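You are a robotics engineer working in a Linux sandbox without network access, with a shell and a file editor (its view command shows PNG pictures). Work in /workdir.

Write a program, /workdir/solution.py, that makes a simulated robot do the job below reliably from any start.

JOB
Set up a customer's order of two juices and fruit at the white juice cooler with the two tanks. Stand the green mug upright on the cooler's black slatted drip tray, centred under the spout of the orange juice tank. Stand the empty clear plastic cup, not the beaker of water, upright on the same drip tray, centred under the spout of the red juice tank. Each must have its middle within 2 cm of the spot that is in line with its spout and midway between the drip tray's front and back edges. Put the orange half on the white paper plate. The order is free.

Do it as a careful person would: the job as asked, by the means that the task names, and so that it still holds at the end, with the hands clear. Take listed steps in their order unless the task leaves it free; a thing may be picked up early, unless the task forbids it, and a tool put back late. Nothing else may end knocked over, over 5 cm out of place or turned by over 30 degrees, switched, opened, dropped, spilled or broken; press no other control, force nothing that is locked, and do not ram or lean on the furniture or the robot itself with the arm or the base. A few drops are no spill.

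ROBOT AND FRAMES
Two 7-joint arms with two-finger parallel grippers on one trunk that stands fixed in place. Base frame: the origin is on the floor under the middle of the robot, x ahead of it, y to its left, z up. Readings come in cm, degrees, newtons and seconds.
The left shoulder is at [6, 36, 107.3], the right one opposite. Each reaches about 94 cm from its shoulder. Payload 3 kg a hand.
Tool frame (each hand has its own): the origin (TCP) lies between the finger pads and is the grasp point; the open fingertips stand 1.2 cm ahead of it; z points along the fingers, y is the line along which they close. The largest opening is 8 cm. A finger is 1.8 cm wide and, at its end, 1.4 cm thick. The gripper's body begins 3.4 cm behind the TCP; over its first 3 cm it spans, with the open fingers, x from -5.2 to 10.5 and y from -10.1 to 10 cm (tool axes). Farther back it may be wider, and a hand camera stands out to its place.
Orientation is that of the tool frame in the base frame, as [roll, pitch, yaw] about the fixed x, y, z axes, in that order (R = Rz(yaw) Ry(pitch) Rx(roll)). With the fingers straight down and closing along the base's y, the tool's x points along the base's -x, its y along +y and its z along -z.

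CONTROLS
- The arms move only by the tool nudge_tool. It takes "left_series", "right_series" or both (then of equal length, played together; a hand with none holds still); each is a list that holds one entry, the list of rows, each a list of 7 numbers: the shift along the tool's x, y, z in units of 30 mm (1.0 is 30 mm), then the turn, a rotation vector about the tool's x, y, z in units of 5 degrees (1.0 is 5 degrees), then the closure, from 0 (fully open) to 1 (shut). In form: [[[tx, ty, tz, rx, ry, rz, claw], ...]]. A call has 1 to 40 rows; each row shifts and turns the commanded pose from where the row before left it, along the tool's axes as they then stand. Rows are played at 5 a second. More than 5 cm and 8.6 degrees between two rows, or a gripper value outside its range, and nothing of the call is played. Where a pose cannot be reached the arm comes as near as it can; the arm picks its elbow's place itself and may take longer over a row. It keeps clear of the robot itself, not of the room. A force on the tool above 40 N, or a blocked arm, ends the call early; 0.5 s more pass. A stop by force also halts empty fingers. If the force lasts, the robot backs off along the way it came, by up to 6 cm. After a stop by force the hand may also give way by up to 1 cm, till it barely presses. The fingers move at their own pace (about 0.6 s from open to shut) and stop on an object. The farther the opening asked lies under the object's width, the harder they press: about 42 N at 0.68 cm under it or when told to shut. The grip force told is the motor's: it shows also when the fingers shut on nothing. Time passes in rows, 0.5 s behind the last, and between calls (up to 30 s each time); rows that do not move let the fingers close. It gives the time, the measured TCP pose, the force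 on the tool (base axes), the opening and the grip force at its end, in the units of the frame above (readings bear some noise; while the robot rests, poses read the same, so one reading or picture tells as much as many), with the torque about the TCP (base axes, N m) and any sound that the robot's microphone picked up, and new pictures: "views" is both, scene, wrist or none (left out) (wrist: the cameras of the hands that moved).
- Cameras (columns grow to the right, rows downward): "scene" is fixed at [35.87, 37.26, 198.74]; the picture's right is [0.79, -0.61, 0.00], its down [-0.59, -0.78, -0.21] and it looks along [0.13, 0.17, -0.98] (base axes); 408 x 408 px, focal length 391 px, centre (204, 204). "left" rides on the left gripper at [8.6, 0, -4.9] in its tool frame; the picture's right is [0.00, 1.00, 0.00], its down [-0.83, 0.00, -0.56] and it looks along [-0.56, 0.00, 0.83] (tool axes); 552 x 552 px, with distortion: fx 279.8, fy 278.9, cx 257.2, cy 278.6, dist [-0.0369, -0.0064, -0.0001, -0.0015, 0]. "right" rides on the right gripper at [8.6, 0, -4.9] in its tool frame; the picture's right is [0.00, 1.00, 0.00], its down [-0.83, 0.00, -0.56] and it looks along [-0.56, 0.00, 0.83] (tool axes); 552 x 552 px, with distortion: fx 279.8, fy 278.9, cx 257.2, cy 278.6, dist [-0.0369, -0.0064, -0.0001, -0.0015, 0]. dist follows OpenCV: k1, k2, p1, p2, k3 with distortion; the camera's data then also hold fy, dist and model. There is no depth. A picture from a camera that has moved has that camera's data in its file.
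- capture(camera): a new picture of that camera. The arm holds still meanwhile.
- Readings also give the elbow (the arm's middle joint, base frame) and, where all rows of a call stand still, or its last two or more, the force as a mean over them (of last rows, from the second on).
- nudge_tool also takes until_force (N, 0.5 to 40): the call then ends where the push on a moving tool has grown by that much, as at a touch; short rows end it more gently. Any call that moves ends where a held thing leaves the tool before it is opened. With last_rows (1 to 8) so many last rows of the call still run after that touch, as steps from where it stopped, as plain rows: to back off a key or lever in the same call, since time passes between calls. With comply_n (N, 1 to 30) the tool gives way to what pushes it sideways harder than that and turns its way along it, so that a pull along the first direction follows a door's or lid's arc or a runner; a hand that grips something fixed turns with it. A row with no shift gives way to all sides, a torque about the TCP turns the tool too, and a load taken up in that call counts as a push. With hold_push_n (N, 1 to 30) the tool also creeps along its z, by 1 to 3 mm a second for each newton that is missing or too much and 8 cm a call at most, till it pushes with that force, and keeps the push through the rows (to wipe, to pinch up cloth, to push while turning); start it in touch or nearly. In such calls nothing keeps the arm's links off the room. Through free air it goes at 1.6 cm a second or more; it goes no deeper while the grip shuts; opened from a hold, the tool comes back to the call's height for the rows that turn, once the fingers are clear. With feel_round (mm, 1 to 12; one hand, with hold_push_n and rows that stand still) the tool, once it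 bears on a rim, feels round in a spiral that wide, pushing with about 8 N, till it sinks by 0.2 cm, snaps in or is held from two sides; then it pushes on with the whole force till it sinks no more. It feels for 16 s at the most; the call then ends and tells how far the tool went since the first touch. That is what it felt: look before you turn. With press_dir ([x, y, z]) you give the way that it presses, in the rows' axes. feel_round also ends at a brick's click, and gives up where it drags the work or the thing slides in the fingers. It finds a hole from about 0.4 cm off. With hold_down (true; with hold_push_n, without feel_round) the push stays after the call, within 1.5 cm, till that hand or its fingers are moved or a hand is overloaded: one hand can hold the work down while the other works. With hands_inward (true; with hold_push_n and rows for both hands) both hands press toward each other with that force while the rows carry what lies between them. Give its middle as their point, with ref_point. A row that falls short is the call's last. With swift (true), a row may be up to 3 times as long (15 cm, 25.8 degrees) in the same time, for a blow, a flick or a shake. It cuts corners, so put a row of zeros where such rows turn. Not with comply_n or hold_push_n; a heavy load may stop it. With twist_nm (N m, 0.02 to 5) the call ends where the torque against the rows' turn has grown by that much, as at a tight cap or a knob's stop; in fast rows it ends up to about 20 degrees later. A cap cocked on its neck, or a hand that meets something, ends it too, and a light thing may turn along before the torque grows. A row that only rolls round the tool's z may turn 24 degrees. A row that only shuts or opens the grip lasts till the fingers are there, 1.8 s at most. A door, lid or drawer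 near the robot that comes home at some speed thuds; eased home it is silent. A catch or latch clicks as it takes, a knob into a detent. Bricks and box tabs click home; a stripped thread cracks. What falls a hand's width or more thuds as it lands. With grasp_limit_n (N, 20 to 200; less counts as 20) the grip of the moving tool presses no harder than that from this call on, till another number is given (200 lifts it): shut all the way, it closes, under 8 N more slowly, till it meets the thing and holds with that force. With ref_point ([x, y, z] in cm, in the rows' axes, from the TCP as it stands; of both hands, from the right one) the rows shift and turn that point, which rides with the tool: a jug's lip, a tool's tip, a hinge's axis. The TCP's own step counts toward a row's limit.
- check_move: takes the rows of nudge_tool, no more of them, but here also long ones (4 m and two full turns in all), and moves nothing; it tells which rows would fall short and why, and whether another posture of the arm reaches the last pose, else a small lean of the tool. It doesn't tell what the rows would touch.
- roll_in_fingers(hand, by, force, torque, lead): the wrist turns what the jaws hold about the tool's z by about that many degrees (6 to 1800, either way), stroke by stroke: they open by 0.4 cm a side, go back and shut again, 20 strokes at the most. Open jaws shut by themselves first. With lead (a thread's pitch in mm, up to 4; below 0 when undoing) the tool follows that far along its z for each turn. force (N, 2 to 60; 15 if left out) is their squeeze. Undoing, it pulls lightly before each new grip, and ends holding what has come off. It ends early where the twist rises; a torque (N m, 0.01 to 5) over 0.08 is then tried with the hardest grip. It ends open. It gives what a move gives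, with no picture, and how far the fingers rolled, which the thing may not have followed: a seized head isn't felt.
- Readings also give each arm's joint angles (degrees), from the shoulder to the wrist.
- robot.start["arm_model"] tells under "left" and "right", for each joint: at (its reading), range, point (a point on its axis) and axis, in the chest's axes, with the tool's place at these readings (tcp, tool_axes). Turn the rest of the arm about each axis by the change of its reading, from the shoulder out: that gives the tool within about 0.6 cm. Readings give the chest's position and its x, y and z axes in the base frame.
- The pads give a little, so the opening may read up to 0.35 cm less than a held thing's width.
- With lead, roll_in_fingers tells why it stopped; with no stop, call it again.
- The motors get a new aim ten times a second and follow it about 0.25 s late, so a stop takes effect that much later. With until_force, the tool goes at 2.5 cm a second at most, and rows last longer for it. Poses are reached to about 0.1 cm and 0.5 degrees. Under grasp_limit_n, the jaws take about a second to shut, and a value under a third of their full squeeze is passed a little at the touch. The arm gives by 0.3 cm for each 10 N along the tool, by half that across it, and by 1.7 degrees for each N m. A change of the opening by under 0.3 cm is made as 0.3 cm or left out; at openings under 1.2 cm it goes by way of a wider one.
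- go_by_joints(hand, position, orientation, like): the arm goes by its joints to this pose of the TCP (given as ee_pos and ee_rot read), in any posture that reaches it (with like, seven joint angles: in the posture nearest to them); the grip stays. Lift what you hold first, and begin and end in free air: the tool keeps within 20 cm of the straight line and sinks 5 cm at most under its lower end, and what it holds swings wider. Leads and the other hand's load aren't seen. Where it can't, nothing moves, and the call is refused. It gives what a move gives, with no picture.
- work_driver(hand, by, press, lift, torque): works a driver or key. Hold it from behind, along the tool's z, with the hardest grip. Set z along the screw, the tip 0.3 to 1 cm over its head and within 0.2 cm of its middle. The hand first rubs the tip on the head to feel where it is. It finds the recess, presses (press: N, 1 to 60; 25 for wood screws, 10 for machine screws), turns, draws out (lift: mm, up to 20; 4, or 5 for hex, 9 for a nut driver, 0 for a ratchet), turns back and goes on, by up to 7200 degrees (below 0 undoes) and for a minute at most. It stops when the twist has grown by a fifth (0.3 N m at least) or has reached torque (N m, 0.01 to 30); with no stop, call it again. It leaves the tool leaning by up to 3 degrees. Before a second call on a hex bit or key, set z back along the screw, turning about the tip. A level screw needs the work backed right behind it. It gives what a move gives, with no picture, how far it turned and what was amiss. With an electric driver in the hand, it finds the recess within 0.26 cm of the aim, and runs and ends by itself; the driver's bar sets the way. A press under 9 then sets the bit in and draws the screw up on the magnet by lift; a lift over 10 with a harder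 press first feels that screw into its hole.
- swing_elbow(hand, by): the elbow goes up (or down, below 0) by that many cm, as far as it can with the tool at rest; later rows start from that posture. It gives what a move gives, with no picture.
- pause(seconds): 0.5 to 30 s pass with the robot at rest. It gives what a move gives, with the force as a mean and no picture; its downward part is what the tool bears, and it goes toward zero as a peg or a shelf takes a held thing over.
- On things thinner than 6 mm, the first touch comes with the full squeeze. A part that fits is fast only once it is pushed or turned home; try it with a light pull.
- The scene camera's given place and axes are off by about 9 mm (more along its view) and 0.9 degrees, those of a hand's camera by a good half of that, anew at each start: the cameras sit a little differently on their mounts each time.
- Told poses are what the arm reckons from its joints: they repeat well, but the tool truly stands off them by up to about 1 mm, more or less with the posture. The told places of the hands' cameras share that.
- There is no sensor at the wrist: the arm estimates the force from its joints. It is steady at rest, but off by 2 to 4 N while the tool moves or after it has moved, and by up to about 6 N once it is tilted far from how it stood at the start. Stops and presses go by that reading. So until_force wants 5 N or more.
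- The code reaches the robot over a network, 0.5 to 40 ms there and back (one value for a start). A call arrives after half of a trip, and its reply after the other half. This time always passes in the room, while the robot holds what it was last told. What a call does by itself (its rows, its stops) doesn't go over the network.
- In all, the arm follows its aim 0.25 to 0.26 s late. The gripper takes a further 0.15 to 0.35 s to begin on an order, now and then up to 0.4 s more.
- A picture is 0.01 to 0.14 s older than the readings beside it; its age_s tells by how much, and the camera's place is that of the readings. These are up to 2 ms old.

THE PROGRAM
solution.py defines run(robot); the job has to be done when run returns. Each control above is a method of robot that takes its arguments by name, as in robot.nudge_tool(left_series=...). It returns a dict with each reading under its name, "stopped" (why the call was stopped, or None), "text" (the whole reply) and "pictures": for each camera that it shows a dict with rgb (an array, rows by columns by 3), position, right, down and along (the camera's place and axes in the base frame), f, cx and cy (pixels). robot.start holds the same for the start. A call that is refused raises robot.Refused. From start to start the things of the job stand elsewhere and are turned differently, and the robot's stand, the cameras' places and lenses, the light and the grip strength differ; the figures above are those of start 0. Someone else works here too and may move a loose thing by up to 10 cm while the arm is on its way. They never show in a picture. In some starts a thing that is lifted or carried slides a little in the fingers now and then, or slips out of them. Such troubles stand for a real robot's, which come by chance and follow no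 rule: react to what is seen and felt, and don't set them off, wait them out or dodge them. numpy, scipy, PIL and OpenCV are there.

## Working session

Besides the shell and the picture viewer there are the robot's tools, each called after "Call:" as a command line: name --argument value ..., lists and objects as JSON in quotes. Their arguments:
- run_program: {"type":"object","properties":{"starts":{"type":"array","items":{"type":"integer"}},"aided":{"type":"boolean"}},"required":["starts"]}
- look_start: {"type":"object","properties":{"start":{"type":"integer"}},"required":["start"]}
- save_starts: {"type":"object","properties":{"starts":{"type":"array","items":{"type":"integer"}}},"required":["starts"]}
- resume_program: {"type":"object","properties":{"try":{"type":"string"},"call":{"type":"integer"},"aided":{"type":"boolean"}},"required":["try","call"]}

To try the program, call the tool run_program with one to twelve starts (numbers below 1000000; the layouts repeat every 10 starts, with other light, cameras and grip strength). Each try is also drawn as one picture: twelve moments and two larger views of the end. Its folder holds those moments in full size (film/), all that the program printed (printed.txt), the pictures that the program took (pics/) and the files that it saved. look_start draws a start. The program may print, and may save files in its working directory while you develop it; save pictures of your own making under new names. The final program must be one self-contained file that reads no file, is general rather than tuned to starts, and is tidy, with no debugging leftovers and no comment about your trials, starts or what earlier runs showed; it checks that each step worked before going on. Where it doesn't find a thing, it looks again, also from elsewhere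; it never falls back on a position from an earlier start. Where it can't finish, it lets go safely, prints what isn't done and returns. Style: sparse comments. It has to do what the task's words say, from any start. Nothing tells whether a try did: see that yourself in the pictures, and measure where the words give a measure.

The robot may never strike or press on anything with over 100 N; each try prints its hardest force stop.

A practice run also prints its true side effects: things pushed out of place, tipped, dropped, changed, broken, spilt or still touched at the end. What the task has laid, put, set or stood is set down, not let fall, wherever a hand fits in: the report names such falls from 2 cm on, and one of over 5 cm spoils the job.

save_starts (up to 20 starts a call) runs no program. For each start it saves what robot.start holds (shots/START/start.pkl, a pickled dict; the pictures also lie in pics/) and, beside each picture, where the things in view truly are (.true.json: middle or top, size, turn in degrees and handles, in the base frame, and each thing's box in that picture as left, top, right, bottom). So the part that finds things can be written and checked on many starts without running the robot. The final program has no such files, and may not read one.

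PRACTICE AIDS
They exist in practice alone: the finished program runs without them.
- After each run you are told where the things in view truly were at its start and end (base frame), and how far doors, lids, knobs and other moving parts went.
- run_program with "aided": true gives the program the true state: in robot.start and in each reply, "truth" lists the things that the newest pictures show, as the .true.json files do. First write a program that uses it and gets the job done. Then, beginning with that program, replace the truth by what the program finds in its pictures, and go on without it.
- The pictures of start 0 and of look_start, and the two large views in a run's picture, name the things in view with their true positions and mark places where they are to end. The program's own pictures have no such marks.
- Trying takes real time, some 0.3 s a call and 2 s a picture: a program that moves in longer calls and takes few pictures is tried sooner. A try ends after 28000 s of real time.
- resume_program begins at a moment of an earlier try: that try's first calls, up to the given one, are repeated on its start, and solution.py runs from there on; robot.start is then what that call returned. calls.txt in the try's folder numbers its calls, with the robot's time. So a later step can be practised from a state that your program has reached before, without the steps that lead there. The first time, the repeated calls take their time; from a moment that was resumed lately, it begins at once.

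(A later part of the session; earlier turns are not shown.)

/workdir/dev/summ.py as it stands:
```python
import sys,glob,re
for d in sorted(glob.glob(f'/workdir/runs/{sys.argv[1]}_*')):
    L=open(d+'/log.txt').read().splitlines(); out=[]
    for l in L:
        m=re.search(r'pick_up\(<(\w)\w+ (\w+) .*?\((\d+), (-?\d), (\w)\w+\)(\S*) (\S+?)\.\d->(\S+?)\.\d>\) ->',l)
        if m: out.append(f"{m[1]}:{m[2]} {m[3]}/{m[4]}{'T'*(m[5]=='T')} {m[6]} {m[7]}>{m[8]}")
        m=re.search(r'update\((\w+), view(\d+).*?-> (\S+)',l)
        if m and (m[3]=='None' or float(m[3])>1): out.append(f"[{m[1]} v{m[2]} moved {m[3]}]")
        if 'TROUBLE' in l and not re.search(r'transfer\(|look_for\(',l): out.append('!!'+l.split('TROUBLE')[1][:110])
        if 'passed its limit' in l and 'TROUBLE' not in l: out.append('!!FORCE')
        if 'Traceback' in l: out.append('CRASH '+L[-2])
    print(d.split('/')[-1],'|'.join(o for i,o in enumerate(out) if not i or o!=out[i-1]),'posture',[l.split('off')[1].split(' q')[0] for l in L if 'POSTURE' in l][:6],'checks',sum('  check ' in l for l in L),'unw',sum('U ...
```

```bash
cd /workdir && cut -c1-230 runs/014_start67/log.txt | awk '/transfer\(cup/{f=1} f' | awk '/check/{c++; if(c>2) next} 1' | head -42; grep -h "  check" runs/014_start*/log.txt | sed 's/.*check//' | cut -c1-110 | sort | uniq -c
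```

```text
[88/244] transfer(cup) -> None
[88/252]       right 7 rows -> [-14.1  -7.3 117.8] w 3.6 F [0.4, 0.8, -2.9]  
[91/257]       right 7 rows -> [-14.6 -23.8 118.1] w 3.6 F [-0.3, 0.7, -0.3]  
[93/260]       right 4 rows -> [-14.9 -31.  118. ] w 3.6 F [0.6, 1.8, -0.2]  
[95/261]     choose(mug) -> (<left mug [-4.3 45.4 80. ] h -90.0 (30, 1, False) 15.0->30.0>, (P[-10.4  76.6 108.5], P[-7.1 48.3 98.9]))
[95/266]       left 3 rows -> [-13.8 105.1 118.1] w 3.58 F [0.5, -0.3, -0.3]  
[97/274]       left 16 rows -> [-7.1 48.3 98.8] w 3.58 F [0.0, 0.9, 0.3]  
[101/276]     update(mug, view11) -> 0.19 now [-4.22 45.22 80.  ] h -90.0 miss 35.60 TRUE [-4.25 45.31 80.  ] h -90 tilt 0
[101/283]       left 7 rows -> [-5.1 48.5 92.5] w 3.58 F [-1.0, -0.2, 1.9]  
[105/284]   approach(mug) -> <left mug [-4.2 45.2 80. ] h -90.0 (30, 1, False) 15.0->30.0>
[105/290]       left 10 rows -> [-5.1 48.7 87.9] w 3.58 F [-0.4, -0.5, 2.5]  
[107/295]       left 3 rows -> [-5.1 48.7 87.9] w 0.56 F [0.5, -0.6, 3.7]  
[109/295]   pick_up(<left mug [-4.2 45.2 80. ] h -90.0 (30, 1, False) 15.0->30.0>) -> None
[109/300]       left 4 rows -> [-5.2 48.6 91.2] w 0.55 F [0.2, 0.1, -4.2]  
[110/314]       left 17 rows -> [-3.  24.6 95.4] w 0.55 F [-0.1, -0.2, -3.0]  
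[114/322]       left 7 rows -> [-2.  14.1 95.4] w 0.55 F [0.1, 0.2, -1.7]  
[117/322]   carry(<left mug [-4.2 45.2 80. ] h -90.0 (30, 1, False) 15.0->30.0>, [24]) -> None
[117/335]       left 17 rows -> [-1.9 14.1 92.3] w 0.55 F [-0.1, 0.6, -0.3] stopped in row 16 (left hand): touch 
[120/339]       left 3 rows -> [-2.  14.1 92.3] w 3.65 F [0.3, 0.5, 1.9]  
[122/342]       left 5 rows -> [-2.  14.  96.8] w 3.65 F [-0.3, 0.1, -0.3]  
[123/342]   set_down(<left mug [-4.2 45.2 80. ] h -90.0 (30, 1, False) 15.0->30.0>, P[-2.  14.1 92.1]) -> None
[123/343]   update(mug, view13, 5.00) -> 0.81 now [ 0.46 11.44 84.2 ] h -75.0 miss 1.40 TRUE [-0.1  11.38 84.2 ] h -72 tilt 0
[123/343] transfer(mug) -> None
[123/350]       check left_ 18 rows: left hand would fall short: row 1 (row 1: the arm would meet the other arm; short by 5.0 cm and 0.0 degrees; another posture of the arm reaches the la
[123/352]       check left_ 18 rows: left hand would fall short: row 1 (row 1: the arm would meet the other arm; short by 5.0 cm and 0.0 degrees; another posture of the arm reaches the la
[123/425]       left 12 rows -> [-13.9  33.1 118. ] w 3.65 F [-1.6, -0.2, 0.5]  
[144/425]       POSTURE off 69 gap 22.6 q [-56.  23. 131. 118. -40.  87. 112.] pred [-14. -42.  62. 121.  14.  74.  69.] True
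[144/428]       left 5 rows -> [-14.1  51.8 118.1] w 3.65 F [-0.3, -1.1, 0.8]  
[146/432]       left 5 rows -> [-13.9  71.  118. ] w 3.65 F [-1.8, -0.9, 0.5]  
[148/437]       left 5 rows -> [-14.1  89.8 118. ] w 3.65 F [-0.4, 0.5, -0.4]  
[150/437]       POSTURE off 18 gap 11.6 q [-130.   85.  141.  140.  -48.  112.   44.] pred [-111.   98.  144.  138.  -55.  128.   56.] True
[150/440]       left 5 rows -> [-13.9 105.2 117.9] w 3.65 F [-2.6, -0.7, -0.1]  
[152/447]       UNWIND left [-132.0, 80.5, 129.9, 123.0, -57.4, 116.2, 22.4] -> [-116.9, 54.2, 115.0, 113.6, -53.6, 109.8, 22.1] 
[154/451]       UNWIND left [-116.9, 54.2, 115.0, 113.6, -53.6, 109.8, 22.1] -> [-100.3, 29.3, 99.8, 103.7, -50.2, 105.0, 22.5] 
[156/453]       UNWIND left [-100.3, 29.3, 99.8, 103.7, -50.2, 105.0, 22.5] -> [-84.3, 9.6, 88.8, 93.8, -51.6, 103.2, 25.4] 
[157/457]       UNWIND left [-84.3, 9.6, 88.8, 93.8, -51.6, 103.2, 25.4] -> [-68.6, -4.2, 53.5, 106.0, -33.4, 93.3, 6.2] 
[159/460]       UNWIND left [-68.6, -4.2, 53.5, 106.0, -33.4, 93.3, 6.2] -> [-60.8, -15.8, 27.9, 117.7, -17.0, 85.3, -12.2] 
[160/465]       UNWIND left [-60.8, -15.8, 27.9, 117.7, -17.0, 85.3, -12.2] -> [-47.1, -27.0, -3.0, 129.8, -1.5, 76.9, -29.6] 
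[163/471]       choose(orange) -> (<left orange [26.9 61.  80. ] h None (0, 0, False) 15.0->15.0>, (P[  6.5  83.  106.2], P[26.9 61.  94.4]))
[163/471]     choose(orange) -> (<left orange [26.9 61.  80. ] h None (0, 0, False) 15.0->15.0>, (P[  6.5  83.  106.2], P[26.9 61.  94.4]))
[163/474]       left 3 rows -> [-13.8 105.  118. ] w 7.97 F [0.7, -0.3, 0.8]  
[166/482]       left 10 rows -> [  8.8  80.7 104.9] w 7.97 F [-0.7, -0.5, -1.1]  
     60  left_ 18 rows: left hand would fall short: row 1 (row 1: the arm would meet the other arm; short by 3.8 cm an
     60  left_ 18 rows: left hand would fall short: row 1 (row 1: the arm would meet the other arm; short by 4.0 cm an
     60  left_ 18 rows: left hand would fall short: row 1 (row 1: the arm would meet the other arm; short by 5.0 cm an
      1  left_ 20 rows: left hand would fall short: row 20 (row 20: the arm would meet the other arm; short by 3.0 cm 
      1  left_ 20 rows: left hand would fall short: row 20 (row 20: the arm would meet the other arm; short by 3.1 cm 
```

Call:
run_program --starts '[64,54,74,61,63,66]' --aided true

```text
start 64: the program ran to its end; ended at 225 s after 113 calls; force stops 0; side effects: none; picture: runs/015_start64/film.png
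truly, at the start (base frame, cm): mug middle [67.5, -11.2, 84.7], turned -90.0 degrees; left juice cooler drip tray top [56.5, -27.0, 84.2], turned -90.0 degrees; clear drink cup middle [55.7, -10.6, 84.8], turned 88.0 degrees; right juice cooler drip tray top [56.5, -47.0, 84.2], turned -90.0 degrees; orange half middle [89.1, 18.7, 81.7], turned -17.0 degrees; paper plate middle [60.5, 14.3, 80.9], turned 173.0 degrees; left juice cooler paddle middle [60.6, -27.0, 103.6], turned to -0.0 degrees (shut 0.0, open 22.0); kettle lid middle [97.1, 3.5, 101.5], turned to -0.0 degrees (shut 0.0, open 82.0); kettle switch middle [87.3, -1.7, 83.8], turned to 0.0 degrees (shut 0.0, open 14.0); teaspoon middle [81.0, -7.0, 80.7], turned -180.0 degrees; pau bun middle [69.4, 56.8, 81.9]; water beaker middle [100.0, 32.0, 86.0], turned -90.0 degrees; kettle middle [97.0, 0.7, 91.4], turned -90.0 degrees
truly, at the end (base frame, cm): mug middle [56.3, -28.3, 88.9], turned -63.0 degrees; left juice cooler drip tray top [56.5, -27.0, 84.2], turned -90.0 degrees; clear drink cup middle [56.2, -47.0, 89.0], turned 117.0 degrees; right juice cooler drip tray top [56.5, -47.0, 84.2], turned -90.0 degrees; orange half middle [60.5, 13.9, 82.1], turned -21.0 degrees; paper plate middle [60.5, 14.3, 80.9], turned 173.0 degrees; right juice cooler paddle middle [60.6, -47.0, 103.6], turned to -0.0 degrees (shut 0.0, open 22.0)
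truly, parts that move: left juice cooler paddle turns from 0 (shut) to 22 (open) degrees: -0 at the start, -0 to -0 on the way, -0 at the end; kettle lid turns from 0 (shut) to 82 (open) degrees: -0 at the start, -0 to -0 on the way, -0 at the end; kettle switch turns from 0 (shut) to 14 (open) degrees: 0 at the start, 0 to 0 on the way, 0 at the end; bun steamer door turns from 0 (shut) to 110 (open) degrees: 0 at the start, 0 to 0 on the way, 0 at the end; right juice cooler paddle turns from 0 (shut) to 22 (open) degrees: -0 at the start, -0 to -0 on the way, -0 at the end; bun steamer power switch turns from -24 (shut) to 24 (open) degrees: -24 at the start, -24 to -24 on the way, -24 at the end
Done: the cup is under the red juice's spout.
Done: the mug is under the orange juice's spout.
Done: the orange is on the plate.

start 54: the program ran to its end; ended at 219 s after 100 calls; force stops 0; side effects: none; picture: runs/015_start54/film.png
truly, at the start (base frame, cm): mug middle [67.5, -11.2, 84.7], turned -90.0 degrees; left juice cooler drip tray top [56.5, -27.0, 84.2], turned -90.0 degrees; clear drink cup middle [55.7, -10.6, 84.8], turned 88.0 degrees; right juice cooler drip tray top [56.5, -47.0, 84.2], turned -90.0 degrees; orange half middle [89.1, 18.7, 81.7], turned -17.0 degrees; paper plate middle [60.5, 14.3, 80.9], turned 173.0 degrees; left juice cooler paddle middle [60.6, -27.0, 103.6], turned to -0.0 degrees (shut 0.0, open 22.0); right juice cooler paddle middle [60.6, -47.0, 103.6], turned to -0.0 degrees (shut 0.0, open 22.0); teaspoon middle [81.0, -7.0, 80.7], turned -180.0 degrees
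truly, at the end (base frame, cm): mug middle [56.7, -27.9, 88.9], turned -59.0 degrees; left juice cooler drip tray top [56.5, -27.0, 84.2], turned -90.0 degrees; clear drink cup middle [56.6, -47.0, 89.0], turned 103.0 degrees; right juice cooler drip tray top [56.5, -47.0, 84.2], turned -90.0 degrees; orange half middle [60.3, 14.1, 82.1], turned -19.0 degrees; paper plate middle [60.5, 14.3, 80.9], turned 173.0 degrees; right juice cooler paddle middle [60.6, -47.0, 103.6], turned to -0.0 degrees (shut 0.0, open 22.0)
truly, parts that move: left juice cooler paddle turns from 0 (shut) to 22 (open) degrees: -0 at the start, -0 to -0 on the way, -0 at the end; right juice cooler paddle turns from 0 (shut) to 22 (open) degrees: -0 at the start, -0 to -0 on the way, -0 at the end; kettle lid turns from 0 (shut) to 82 (open) degrees: -0 at the start, -0 to -0 on the way, -0 at the end; kettle switch turns from 0 (shut) to 14 (open) degrees: 0 at the start, 0 to 0 on the way, 0 at the end; bun steamer door turns from 0 (shut) to 110 (open) degrees: 0 at the start, 0 to 0 on the way, 0 at the end; bun steamer power switch turns from -24 (shut) to 24 (open) degrees: -24 at the start, -24 to -24 on the way, -24 at the end
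Done: the cup is under the red juice's spout.
Done: the mug is under the orange juice's spout.
Done: the orange is on the plate.

start 74: the program ran to its end; ended at 209 s after 102 calls; force stops 0; side effects: none; picture: runs/015_start74/film.png
truly, at the start (base frame, cm): mug middle [67.5, -11.2, 84.7], turned -90.0 degrees; left juice cooler drip tray top [56.5, -27.0, 84.2], turned -90.0 degrees; clear drink cup middle [55.7, -10.6, 84.8], turned 88.0 degrees; right juice cooler drip tray top [56.5, -47.0, 84.2], turned -90.0 degrees; orange half middle [89.1, 18.7, 81.7], turned -17.0 degrees; paper plate middle [60.5, 14.3, 80.9], turned 173.0 degrees; left juice cooler paddle middle [60.5, -27.0, 103.6], turned to -0.0 degrees (shut 0.0, open 22.0); right juice cooler paddle middle [60.5, -47.0, 103.6], turned to -0.0 degrees (shut 0.0, open 22.0); kettle lid middle [97.1, 3.5, 101.5], turned to -0.0 degrees (shut 0.0, open 82.0); kettle switch middle [87.3, -1.7, 83.8], turned to 0.0 degrees (shut 0.0, open 14.0); teaspoon middle [81.0, -7.0, 80.7], turned -180.0 degrees
truly, at the end (base frame, cm): mug middle [56.0, -27.6, 88.9], turned -66.0 degrees; left juice cooler drip tray top [56.5, -27.0, 84.2], turned -90.0 degrees; clear drink cup middle [56.0, -46.6, 89.0], turned 103.0 degrees; right juice cooler drip tray top [56.5, -47.0, 84.2], turned -90.0 degrees; orange half middle [59.8, 13.9, 82.1], turned -17.0 degrees; paper plate middle [60.5, 14.3, 80.9], turned 173.0 degrees; right juice cooler paddle middle [60.5, -47.0, 103.6], turned to -0.0 degrees (shut 0.0, open 22.0)
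truly, parts that move: left juice cooler paddle turns from 0 (shut) to 22 (open) degrees: -0 at the start, -0 to -0 on the way, -0 at the end; right juice cooler paddle turns from 0 (shut) to 22 (open) degrees: -0 at the start, -0 to -0 on the way, -0 at the end; kettle lid turns from 0 (shut) to 82 (open) degrees: -0 at the start, -0 to -0 on the way, -0 at the end; kettle switch turns from 0 (shut) to 14 (open) degrees: 0 at the start, 0 to 0 on the way, 0 at the end; bun steamer door turns from 0 (shut) to 110 (open) degrees: 0 at the start, 0 to 0 on the way, 0 at the end; bun steamer power switch turns from -24 (shut) to 24 (open) degrees: -24 at the start, -24 to -24 on the way, -24 at the end
Done: the cup is under the red juice's spout.
Done: the mug is under the orange juice's spout.
Done: the orange is on the plate.

start 61: the program ran to its end; ended at 206 s after 97 calls; force stops 0; side effects: none; picture: runs/015_start61/film.png
truly, at the start (base frame, cm): mug middle [57.0, 23.4, 84.7], turned -90.0 degrees; left juice cooler drip tray top [61.5, -22.0, 84.2], turned -90.0 degrees; clear drink cup middle [59.1, -0.7, 84.8], turned -81.0 degrees; right juice cooler drip tray top [61.5, -42.0, 84.2], turned -90.0 degrees; orange half middle [91.9, 34.5, 81.7], turned -134.0 degrees; paper plate middle [79.9, 15.7, 80.9], turned -12.0 degrees; left juice cooler paddle middle [65.5, -22.0, 103.6], turned to -0.0 degrees (shut 0.0, open 22.0); right juice cooler paddle middle [65.5, -42.0, 103.6], turned to -0.0 degrees (shut 0.0, open 22.0)
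truly, at the end (base frame, cm): mug middle [62.3, -22.5, 88.9], turned -87.0 degrees; left juice cooler drip tray top [61.5, -22.0, 84.2], turned -90.0 degrees; clear drink cup middle [62.4, -42.3, 89.0], turned -107.0 degrees; right juice cooler drip tray top [61.5, -42.0, 84.2], turned -90.0 degrees; orange half middle [79.9, 15.3, 82.1], turned -141.0 degrees; paper plate middle [79.9, 15.7, 80.9], turned -12.0 degrees; right juice cooler paddle middle [65.5, -42.0, 103.6], turned to -0.0 degrees (shut 0.0, open 22.0)
truly, parts that move: left juice cooler paddle turns from 0 (shut) to 22 (open) degrees: -0 at the start, -0 to -0 on the way, -0 at the end; right juice cooler paddle turns from 0 (shut) to 22 (open) degrees: -0 at the start, -0 to -0 on the way, -0 at the end; kettle switch turns from 0 (shut) to 14 (open) degrees: 0 at the start, 0 to 0 on the way, 0 at the end; kettle lid turns from 0 (shut) to 82 (open) degrees: -0 at the start, -0 to -0 on the way, -0 at the end; bun steamer power switch turns from -24 (shut) to 24 (open) degrees: -24 at the start, -24 to -24 on the way, -24 at the end; bun steamer door turns from 0 (shut) to 110 (open) degrees: 0 at the start, 0 to 0 on the way, 0 at the end
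Done: the cup is under the red juice's spout.
Done: the mug is under the orange juice's spout.
Done: the orange is on the plate.

start 63: the program ran to its end; ended at 574 s after 369 calls; force stops 0; side effects: tea mug tipped; mug was let fall 5 cm into its place; picture: runs/015_start63/film.png
truly, at the start (base frame, cm): mug middle [83.6, 3.3, 84.7], turned -90.0 degrees; left juice cooler drip tray top [71.5, -17.0, 84.2], turned -90.0 degrees; clear drink cup middle [68.0, 12.1, 84.8], turned 11.0 degrees; right juice cooler drip tray top [71.5, -37.0, 84.2], turned -90.0 degrees; orange half middle [90.2, 16.2, 81.7], turned -12.0 degrees; paper plate middle [75.4, 43.8, 80.9], turned 73.0 degrees; left juice cooler paddle middle [75.6, -17.0, 103.6], turned to -0.0 degrees (shut 0.0, open 22.0)
truly, at the end (base frame, cm): mug middle [70.6, -1.3, 83.1], turned -24.0 degrees; left juice cooler drip tray top [71.5, -17.0, 84.2], turned -90.0 degrees; clear drink cup middle [72.5, -37.0, 89.0], turned 16.0 degrees; right juice cooler drip tray top [71.5, -37.0, 84.2], turned -90.0 degrees; orange half middle [75.0, 43.7, 82.1], turned -12.0 degrees; paper plate middle [75.4, 43.8, 80.9], turned 73.0 degrees
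truly, parts that move: left juice cooler paddle turns from 0 (shut) to 22 (open) degrees: -0 at the start, -0 to -0 on the way, -0 at the end; right juice cooler paddle turns from 0 (shut) to 22 (open) degrees: -0 at the start, -0 to -0 on the way, -0 at the end; kettle switch turns from 0 (shut) to 14 (open) degrees: 0 at the start, 0 to 0 on the way, 0 at the end; kettle lid turns from 0 (shut) to 82 (open) degrees: -0 at the start, -0 to -0 on the way, -0 at the end; bun steamer power switch turns from -24 (shut) to 24 (open) degrees: -24 at the start, -24 to -24 on the way, -24 at the end; bun steamer door turns from 0 (shut) to 110 (open) degrees: 0 at the start, 0 to 0 on the way, 0 at the end
Looking again: the mug slipped out of the fingers.
Looking again: the orange slipped out of the fingers.
Done: the cup is under the red juice's spout.
Not done: the mug is not under the orange juice's spout.
Done: the orange is on the plate.

start 66: the program ran to its end; ended at 203 s after 94 calls; force stops 0; side effects: none; picture: runs/015_start66/film.png
truly, at the start (base frame, cm): mug middle [67.9, 17.1, 84.7], turned -90.0 degrees; left juice cooler drip tray top [56.5, -17.0, 84.2], turned -90.0 degrees; clear drink cup middle [64.8, 1.2, 84.8], turned -176.0 degrees; right juice cooler drip tray top [56.5, -37.0, 84.2], turned -90.0 degrees; orange half middle [83.4, 29.0, 81.7], turned -15.0 degrees; paper plate middle [60.9, 39.5, 80.9], turned 104.0 degrees; left juice cooler paddle middle [60.6, -17.0, 103.6], turned to -0.0 degrees (shut 0.0, open 22.0); right juice cooler paddle middle [60.6, -37.0, 103.6], turned to -0.0 degrees (shut 0.0, open 22.0); teaspoon middle [81.0, 3.0, 80.7], turned -180.0 degrees; kettle switch middle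 [87.3, 8.3, 83.8], turned to 0.0 degrees (shut 0.0, open 14.0); kettle lid middle [97.0, 13.5, 101.5], turned to -0.0 degrees (shut 0.0, open 82.0)
truly, at the end (base frame, cm): mug middle [56.9, -17.4, 88.9], turned -73.0 degrees; left juice cooler drip tray top [56.5, -17.0, 84.2], turned -90.0 degrees; clear drink cup middle [56.4, -37.2, 89.0], turned -150.0 degrees; right juice cooler drip tray top [56.5, -37.0, 84.2], turned -90.0 degrees; orange half middle [61.2, 39.7, 82.1], turned -14.0 degrees; paper plate middle [60.9, 39.5, 80.9], turned 104.0 degrees; right juice cooler paddle middle [60.6, -37.0, 103.6], turned to -0.0 degrees (shut 0.0, open 22.0)
truly, parts that move: left juice cooler paddle turns from 0 (shut) to 22 (open) degrees: -0 at the start, -0 to -0 on the way, -0 at the end; right juice cooler paddle turns from 0 (shut) to 22 (open) degrees: -0 at the start, -0 to -0 on the way, -0 at the end; kettle switch turns from 0 (shut) to 14 (open) degrees: 0 at the start, 0 to 0 on the way, 0 at the end; kettle lid turns from 0 (shut) to 82 (open) degrees: -0 at the start, -0 to -0 on the way, -0 at the end; bun steamer power switch turns from -24 (shut) to 24 (open) degrees: -24 at the start, -24 to -24 on the way, -24 at the end; bun steamer door turns from 0 (shut) to 110 (open) degrees: 0 at the start, 0 to 0 on the way, 0 at the end
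Done: the cup is under the red juice's spout.
Done: the mug is under the orange juice's spout.
Done: the orange is on the plate.
```

```bash
cd /workdir && python3 dev/summ.py 015 && cut -c1-230 runs/015_start63/log.txt | awk '/choose\(mug/{f=1} f' | head -34; grep -B5 "orange slipped" runs/015_start63/log.txt | cut -c1-230 | head -8
```

```text
015_start54 r:cup 30/1  0>15|l:mug 38/-1  -75>-45|l:orange 25/0T  -30>-30 posture [' 4 gap 0.6', ' 0 gap 0.6', ' 47 gap 14.0'] checks 0 unw 3 swing 0 noroom 0 [219/607] END cup 0.20 mug 1.06 orange 0.74
015_start61 r:cup 30/1  45>15|r:mug 30/1  30>30|l:orange 25/0T  7>0 posture [] checks 0 unw 4 swing 0 noroom 0 [206/582] END cup 0.17 mug 1.00 orange 0.74
015_start63 r:cup 30/1  15>15|l:mug 30/1  0>15|!! the mug slipped out of the fingers|[mug v13 moved None]|[mug v14 moved None]|[mug v15 moved None]|l:orange 25/0T  -7>-7|!! the orange slipped out of the fingers|l:orange 25/0T  -15>-15|[plate v33 moved 1.17] posture [' 15 gap 7.0', ' 16 gap 26.8', ' 44 gap 24.5', ' 14 gap 27.2'] checks 0 unw 7 swing 0 noroom 0 [574/1726] END cup 0.29 mug inf orange 0.67
015_start64 r:cup 30/1  -15>15|l:mug 38/-1  -75>-45|[orange v16 moved 9.46]|l:orange 18/0  7>0 posture [' 20 gap 16.3'] checks 0 unw 4 swing 0 noroom 0 [225/626] END cup 0.25 mug 0.99 orange 0.86
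015_start66 r:cup 38/-1  -60>-30|l:mug 30/1  15>30|l:orange 18/0  0>0 posture [' 19 gap 31.8'] checks 0 unw 3 swing 0 noroom 0 [203/561] END cup 0.18 mug 1.14 orange 0.95
015_start74 r:cup 30/1  0>15|l:mug 38/-1  -75>-45|l:orange 38/0T  -22>-22 posture [' 2 gap 0.2', ' 0 gap 0.2'] checks 0 unw 4 swing 0 noroom 0 [209/555] END cup 0.13 mug 1.24 orange 1.05
[108/281]     choose(mug) -> (<left mug [11.7 31.4 80. ] h -90.0 (30, 1, False) 0.0->15.0>, (P[-14.5  65.1 108.4], P[ 9.7 34.9 98.9]))
[108/284]       left 3 rows -> [-38.7  95.3 118. ] w 3.64 F [0.1, 1.9, 1.2]  
[110/292]       left 10 rows -> [-14.5  65.3 108.4] w 3.64 F [0.7, 1.8, 1.3]  
[113/298]       left 10 rows -> [ 9.6 34.8 99. ] w 3.64 F [-0.4, 2.8, 0.7]  
[116/299]     update(mug, view11) -> 0.29 now [11.83 31.66 80.  ] h -95.0 miss 24.85 TRUE [11.92 31.76 80.  ] h -91 tilt 0
[116/309]       left 7 rows -> [11.9 35.1 92.4] w 3.64 F [-1.4, 3.0, 0.4]  
[120/310]   approach(mug) -> <left mug [11.8 31.7 80. ] h -95.0 (30, 1, False) 0.0->15.0>
[120/317]       left 10 rows -> [11.9 35.1 87.9] w 3.64 F [-0.4, 2.5, 2.2]  
[123/322]       left 3 rows -> [11.9 35.1 88. ] w 0.62 F [-1.4, 3.2, 3.9]  
[124/322]   pick_up(<left mug [11.8 31.7 80. ] h -95.0 (30, 1, False) 0.0->15.0>) -> None
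[124/327]       left 4 rows -> [11.8 35.1 91.2] w 0.62 F [-0.4, 1.9, -3.1]  
[126/345]       left 12 rows -> [ 1.5 29.9 95.6] w 0.0 F [1.6, 2.3, 0.3] stopped in row 10 (left hand): the held thing left the tool; the commanded pose is now the measured one 
[132/348]       left 2 rows -> [ 1.5 29.9 97.5] w 0.0 F [0.7, 2.6, 0.0]  
[133/352]       left 3 rows -> [ 1.5 29.9 97.5] w 3.61 F [0.5, 2.1, 0.3]  
[135/357]       left 5 rows -> [  1.5  29.8 102.1] w 3.61 F [0.5, 1.8, 0.3]  
[136/357]     let_go(<left mug [11.8 31.7 80. ] h -95.0 (30, 1, False) 0.0->15.0>) -> None
[136/357]   carry(<left mug [11.8 31.7 80. ] h -95.0 (30, 1, False) 0.0->15.0>, [22]) TROUBLE the mug slipped out of the fingers
[136/357] transfer(mug) TROUBLE the mug slipped out of the fingers
[136/362]       left 4 rows -> [ -4.1  26.5 103.1] w 3.61 F [0.4, 0.4, 2.3]  
[138/363]   look([ 1.9 26.5 83. ], 0, (10, 25, 0), 28) -> view13
[138/363]   update(mug, view13) -> None now [ 1.86 26.46 80.  ] h -95.0 miss 16.89 TRUE [-2.91 26.27 76.9 ] h -25 tilt 89
[138/369]       left 4 rows -> [ -9.4  21.2 113.1] w 3.61 F [-1.8, 0.7, 1.5]  
[139/370]   look([ 1.9 26.5 83. ], 25, (10, 25, 0), 40) -> view14
[139/370]   update(mug, view14) -> None now [ 1.86 26.46 80.  ] h -95.0 miss 16.89 TRUE [-2.91 26.27 76.9 ] h -25 tilt 89
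[139/378]       left 8 rows -> [ -9.4  31.7 113.2] w 3.61 F [-0.5, 0.9, 1.0]  
[142/379]   look([ 1.9 26.5 83. ], -25, (10, 25, 0), 40) -> view15
[142/379]   update(mug, view15) -> None now [ 1.86 26.46 80.  ] h -95.0 miss 16.89 TRUE [-2.91 26.27 76.9 ] h -25 tilt 89
[142/384]       left 2 rows -> [-11.5  38.5 113. ] w 3.61 F [-1.5, 1.2, 1.2]  
[144/385]     look((6, 34, 80.00), -15, (0, 15, 30), 45) -> view16
[144/393]       left 6 rows -> [  3.5  41.2 107.1] w 3.61 F [1.1, 0.8, -0.3]  
[147/394]     look((28, 50, 80.00), 20, (0, 15, 30), 45) -> view17
[147/404]       left 8 rows -> [ -4.   67.9 112.9] w 3.61 F [-0.1, 1.2, 1.1]  
[150/405]     look((14, 68, 80.00), 0, (0, 15, 30), 45) -> view18
[150/412]       left 6 rows -> [  5.4  75.2 107.1] w 3.61 F [-0.7, 1.8, 0.5]  
[203/582]       left 19 rows -> [18.5 44.1 85.1] w 4.62 F [0.1, 0.1, 0.1] stopped in row 1 (left hand): the held thing left the tool; the commanded pose is now the measured one 
[204/586]       left 2 rows -> [18.4 44.1 87. ] w 2.63 F [-0.9, 2.5, -0.5]  
[205/591]       left 3 rows -> [18.5 44.1 87.1] w 7.95 F [-0.8, 2.3, -1.1]  
[207/596]       left 5 rows -> [18.4 44.1 91.6] w 7.95 F [0.4, 1.6, -0.8]  
[208/596]     let_go(<left orange [19.  43.1 80. ] h None (25, 0, True) -7.5->-7.5>) -> None
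[208/596]   carry(<left orange [19.  43.1 80. ] h None (25, 0, True) -7.5->-7.5>, [22]) TROUBLE the orange slipped out of the fingers
[208/596] transfer(orange) TROUBLE the orange slipped out of the fingers
```

View /workdir/runs/015_start63/film.png

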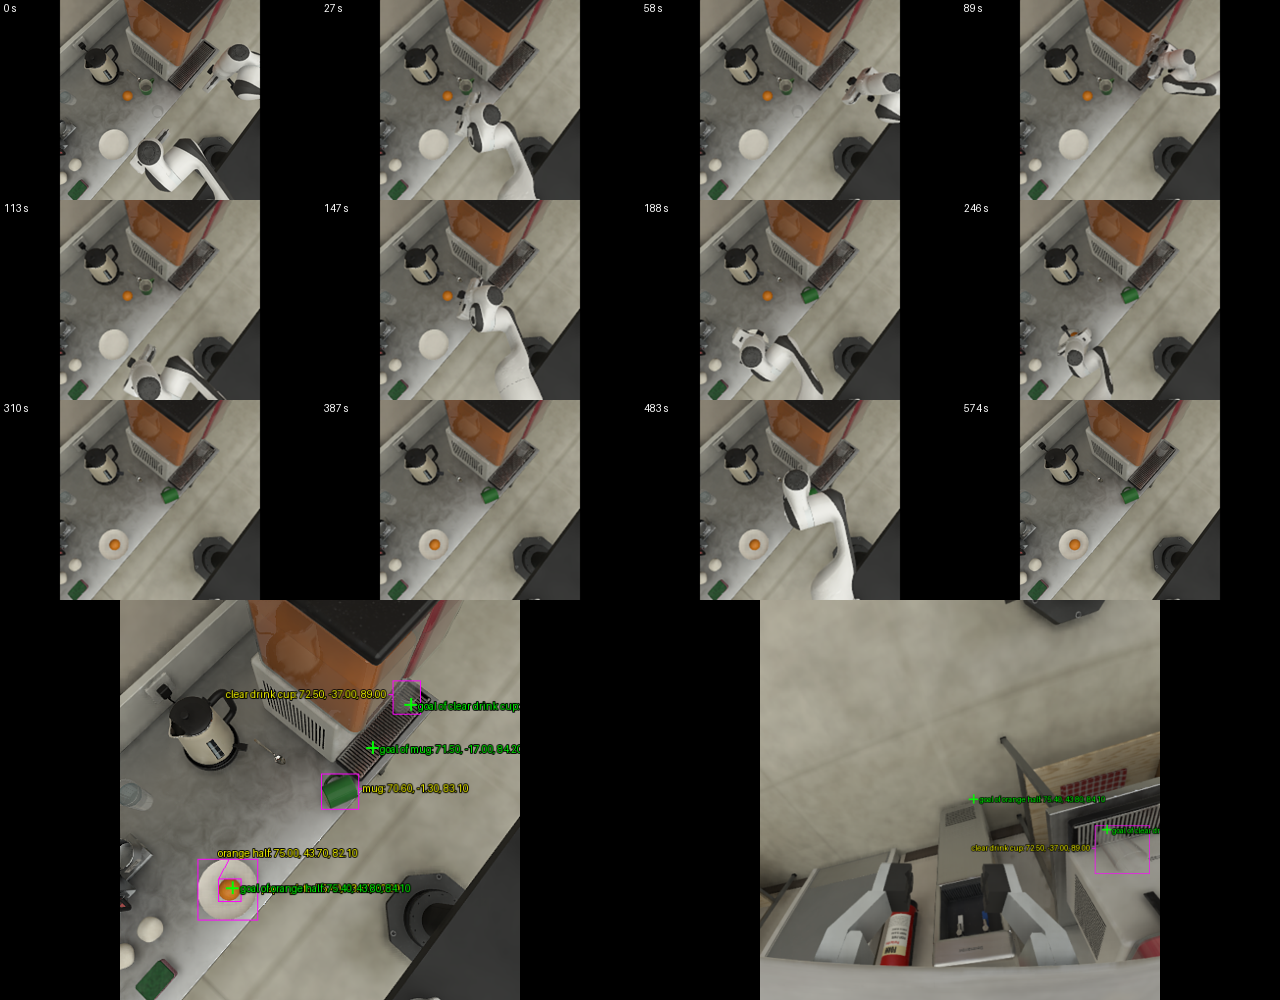

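```bash
cd /workdir && for s in 54 74; do cut -c1-200 runs/015_start$s/log.txt | awk '/choose\(mug/{f=1} f' | head -30; echo; done
```

```text
[100/269]     choose(mug) -> (<left mug [11.7 27.4 80. ] h -90.0 (38, -1, False) -75.0->-45.0>, (P[ -7.5  66.8 108.4], P[ 7.8 28.4 98.9]))
[100/273]       left 3 rows -> [-22.9 105.3 118. ] w 3.6 F [-0.4, -0.5, 0.6]  
[102/278]       left 8 rows -> [-11.7  77.3 111.1] w 3.6 F [-0.1, 0.4, -0.9]  
[104/284]       left 8 rows -> [ -0.6  49.4 104.2] w 3.6 F [-0.5, -0.8, -0.4]  
[108/289]       left 6 rows -> [ 7.8 28.5 98.9] w 3.6 F [-1.0, 0.1, 0.4]  
[109/290]     update(mug, view11) -> 0.47 now [11.35 27.72 80.  ] h -90.0 miss 21.44 TRUE [11.59 27.5  80.  ] h -91 tilt 0
[109/300]       left 7 rows -> [ 7.9 26.8 92.5] w 3.6 F [-0.5, 0.0, -0.3]  
[113/302]   approach(mug) -> <left mug [11.4 27.7 80. ] h -90.0 (38, -1, False) -75.0->-45.0>
[113/311]       left 10 rows -> [ 7.9 26.7 87.9] w 3.6 F [-1.7, 0.2, -0.1]  
[117/315]       left 3 rows -> [ 8.  26.7 87.9] w 0.65 F [0.0, -0.9, 1.6]  
[119/315]   pick_up(<left mug [11.4 27.7 80. ] h -90.0 (38, -1, False) -75.0->-45.0>) -> None
[119/321]       left 6 rows -> [ 8.  26.8 93.8] w 0.65 F [-0.3, -0.4, -3.9]  
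[120/356]       left 16 rows -> [-6.4 25.9 96.7] w 0.62 F [-1.0, 0.0, -4.2]  
[130/386]       left 14 rows -> [-3.   8.4 98.1] w 0.62 F [-2.3, 0.1, -3.7]  
[140/386]   carry(<left mug [11.4 27.7 80. ] h -90.0 (38, -1, False) -75.0->-45.0>, [30]) -> None
[140/405]       left 27 rows -> [-2.9  8.3 92.2] w 0.65 F [-2.1, -0.2, -2.1] stopped in row 26 (left hand): touch 
[145/405]   lower -> 0.13
[145/409]       left 3 rows -> [-2.9  8.3 92.2] w 3.63 F [-2.5, -1.0, 0.1]  
[147/412]       left 5 rows -> [-2.9  8.3 96.7] w 3.63 F [-2.3, -0.1, -1.7]  
[148/412]   let_go(<left mug [11.4 27.7 80. ] h -90.0 (38, -1, False) -75.0->-45.0>) -> None
[148/414]   update(mug, view13, 5.00) -> 0.12 now [-0.45 10.74 84.2 ] h -60.0 miss 1.06 TRUE [-0.41 10.69 84.2 ] h -60 tilt 0
[148/414] transfer(mug) -> None
[148/419]     choose(orange) -> (<left orange [33.3 55.4 80. ] h None (25, 0, True) -30.0->-30.0>, (P[-14.    8.3  96.7], P[-14.   32.9  96.7], P[-14.   57.5  96.7], P[29.6 57.5 93.7]))
[148/423]       left 3 rows -> [-2.9  8.3 96.7] w 7.97 F [-1.9, 0.2, -0.8]  
[152/430]       left 12 rows -> [-14.   26.7  96.7] w 7.97 F [-1.4, -1.3, -1.3]  
[155/436]       left 12 rows -> [-14.   51.4  96.8] w 7.97 F [-1.4, -0.2, -0.5]  
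[158/449]       left 12 rows -> [21.7 57.7 94.2] w 7.97 F [-1.2, -0.1, -1.4]  
[163/449]       POSTURE off 47 gap 14.0 q [ 135.  -62. -109.   98.  -71.   45. -162.] pred [ 159.  -37. -145.  103.  -25.   24. -184.] True
[163/452]       left 2 rows -> [29.6 57.4 93.7] w 7.97 F [-1.3, 0.5, -1.2]  
[164/453]     update(orange, view14) -> 0.57 now [33.87 55.4  80.  ] h None miss 29.30 TRUE [33.57 55.21 80.  ] h None tilt 0

[100/253]     choose(mug) -> (<left mug [10.9 27.  80. ] h -90.0 (38, -1, False) -75.0->-45.0>, (P[ -8.6  66.3 108.4], P[ 7.  28.  98.9]))
[100/256]       left 3 rows -> [-24.1 104.6 118. ] w 3.57 F [1.9, -2.2, 1.1]  
[102/261]       left 7 rows -> [-14.2  80.2 111.9] w 3.57 F [0.5, -1.6, 1.4]  
[104/265]       left 7 rows -> [ -4.4  55.8 106. ] w 3.57 F [0.6, -1.0, 2.8]  
[106/270]       left 7 rows -> [ 5.6 31.6 99.7] w 3.57 F [2.4, 1.6, 2.0]  
[108/272]       left 1 rows -> [ 7. 28. 99.] w 3.57 F [1.1, 0.4, 1.6]  
[109/273]     update(mug, view11) -> 0.69 now [11.54 27.27 80.  ] h -90.0 miss 21.23 TRUE [11.6  27.45 80.  ] h -90 tilt 0
[109/282]       left 7 rows -> [ 8.2 26.4 92.4] w 3.57 F [3.3, -1.8, 2.7]  
[112/283]   approach(mug) -> <left mug [11.5 27.3 80. ] h -90.0 (38, -1, False) -75.0->-45.0>
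[112/289]       left 9 rows -> [ 8.2 26.3 87.9] w 3.57 F [1.3, -0.7, 4.2]  
[115/294]       left 3 rows -> [ 8.3 26.5 88. ] w 0.66 F [0.6, 3.2, 4.0]  
[117/294]   pick_up(<left mug [11.5 27.3 80. ] h -90.0 (38, -1, False) -75.0->-45.0>) -> None
[117/299]       left 4 rows -> [ 8.1 26.5 90.9] w 0.63 F [0.8, 4.6, -4.0]  
[118/335]       left 17 rows -> [-3.4 21.7 95.8] w 0.63 F [0.7, -0.4, -1.8]  
[129/353]       left 9 rows -> [-2.9  8.3 95.5] w 0.63 F [2.2, 0.1, 0.1]  
[135/353]   carry(<left mug [11.5 27.3 80. ] h -90.0 (38, -1, False) -75.0->-45.0>, [26]) -> None
[135/364]       left 17 rows -> [-2.9  8.2 92.5] w 0.63 F [0.0, -1.1, 1.5] stopped in row 15 (left hand): touch 
[138/364]   lower -> 0.38
[138/368]       left 3 rows -> [-2.9  8.3 92.5] w 3.63 F [1.0, -0.8, 2.7]  
[140/372]       left 5 rows -> [-2.9  8.3 97. ] w 3.63 F [2.7, -0.8, 0.9]  
[141/372]   let_go(<left mug [11.5 27.3 80. ] h -90.0 (38, -1, False) -75.0->-45.0>) -> None
[141/373]   update(mug, view13, 5.00) -> 0.46 now [-2.000e-02  1.078e+01  8.420e+01] h -60.0 miss 1.24 TRUE [-0.62 10.84 84.2 ] h -66 tilt 0
[141/373] transfer(mug) -> None
[141/379]     choose(orange) -> (<left orange [32.9 55.4 80. ] h None (38, 0, True) -22.5->-22.5>, (P[-14.    8.3  97. ], P[-14.  33.  97.], P[-14.   57.8  97. ], P[27.2 57.8 92.6]))
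[141/383]       left 3 rows -> [-2.9  8.4 97. ] w 7.98 F [2.3, -1.0, 1.8]  
[145/390]       left 9 rows -> [-14.   21.8  97. ] w 7.98 F [2.1, -2.5, 1.6]  
[148/396]       left 10 rows -> [-14.1  44.3  97. ] w 7.98 F [0.0, -2.9, 0.5]  
[150/401]       left 9 rows -> [-2.7 57.7 95.9] w 7.98 F [0.3, -1.3, 1.9]  
[153/406]       left 8 rows -> [27.2 57.9 92.5] w 7.98 F [2.5, -0.3, 0.3]  
[155/408]     update(orange, view14) -> 0.36 now [33.25 55.5  80.  ] h None miss 29.56 TRUE [33.11 55.52 80.  ] h None tilt 0
```

```bash
cd /workdir && for s in 54 74; do grep -B5 -A6 "POSTURE off [0-9] gap 0" runs/015_start$s/log.txt | cut -c1-200 | head -16; echo; done
```

```text
[73/201]       right 7 rows -> [-3.4  9.2 95.7] w 0.47 F [0.1, 0.3, -1.0]  
[78/216]       right 7 rows -> [-3.7 -0.9 95.6] w 0.47 F [0.5, -0.2, -1.5]  
[82/229]       right 6 rows -> [-0.8 -6.9 95.6] w 0.47 F [-1.1, -0.4, -1.9]  
[86/229]   carry(<right cup [-0.4 26.3 80. ] h None (30, 1, False) 0.0->15.0>, [28]) -> None
[86/242]       right 17 rows -> [-0.9 -6.8 92.2] w 0.47 F [0.5, -0.7, -0.6] stopped in row 17 (right hand): touch 
[90/242]       POSTURE off 4 gap 0.6 q [ 43.   6. -44. 144.  81.   7. -96.] pred [  44.    7.  -45.  144.   85.    8. -100.] True
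[90/242]   lower -> 0.02
[90/246]       right 3 rows -> [-0.9 -6.8 92.2] w 3.56 F [0.3, -0.6, -1.1]  
[92/246]       POSTURE off 0 gap 0.6 q [ 43.   6. -44. 144.  81.   7. -96.] pred [ 43.   6. -44. 144.  81.   7. -96.] True
[92/250]       right 5 rows -> [-0.8 -6.8 96.7] w 3.56 F [0.2, -1.2, -2.7]  
[93/250]   let_go(<right cup [-0.4 26.3 80. ] h None (30, 1, False) 0.0->15.0>) -> None
[93/251]   update(cup, view10, 5.00) -> 0.20 now [-3.000e-02 -1.022e+01  8.420e+01] h None miss 0.20 TRUE [  0.19 -10.05  84.2 ] h None tilt 0
[93/251] transfer(cup) -> None
[93/266]       right 15 rows -> [-24.7 -30.7 118. ] w 3.56 F [-0.4, 0.5, -0.5]  
[100/268]       right 1 rows -> [-24.7 -30.7 118. ] w 3.56 F [-0.6, 0.9, -0.6]  

[67/178]       right 10 rows -> [-2.7 16.5 95.5] w 0.48 F [1.2, 0.2, -2.1]  
[74/196]       right 9 rows -> [-3.5  3.4 95.6] w 0.48 F [1.4, 0.3, -1.7]  
[80/216]       right 9 rows -> [-0.8 -6.8 95.7] w 0.48 F [0.7, -1.3, -0.7]  
[86/216]   carry(<right cup [-0.4 26.2 80. ] h None (30, 1, False) 0.0->15.0>, [28]) -> None
[86/227]       right 17 rows -> [-0.8 -6.7 92. ] w 0.48 F [1.4, -1.0, 0.4] stopped in row 17 (right hand): touch 
[90/227]       POSTURE off 2 gap 0.2 q [ 56.   7. -56. 145.  86.   8. -98.] pred [  58.    8.  -58.  145.   88.    9. -100.] True
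[90/227]   lower -> -0.15
[90/230]       right 3 rows -> [-0.8 -6.7 92. ] w 3.6 F [1.4, -1.0, 0.7]  
[91/230]       POSTURE off 0 gap 0.2 q [ 56.   7. -56. 145.  86.   8. -98.] pred [ 56.   7. -56. 145.  86.   8. -98.] True
[91/234]       right 5 rows -> [-0.7 -6.7 96.5] w 3.6 F [2.0, -1.0, -2.7]  
[93/234]   let_go(<right cup [-0.4 26.2 80. ] h None (30, 1, False) 0.0->15.0>) -> None
[93/236]   update(cup, view10, 5.00) -> 0.13 now [-8.00e-02 -9.85e+00  8.42e+01] h None miss 0.13 TRUE [ 0.22 -9.89 84.2 ] h None tilt 0
[93/236] transfer(cup) -> None
[93/247]       right 14 rows -> [-22.5 -28.4 118. ] w 3.6 F [0.4, -1.7, -0.3]  
[98/250]       right 2 rows -> [-23.7 -31.3 118. ] w 3.6 F [1.8, -1.4, -1.7]  
```

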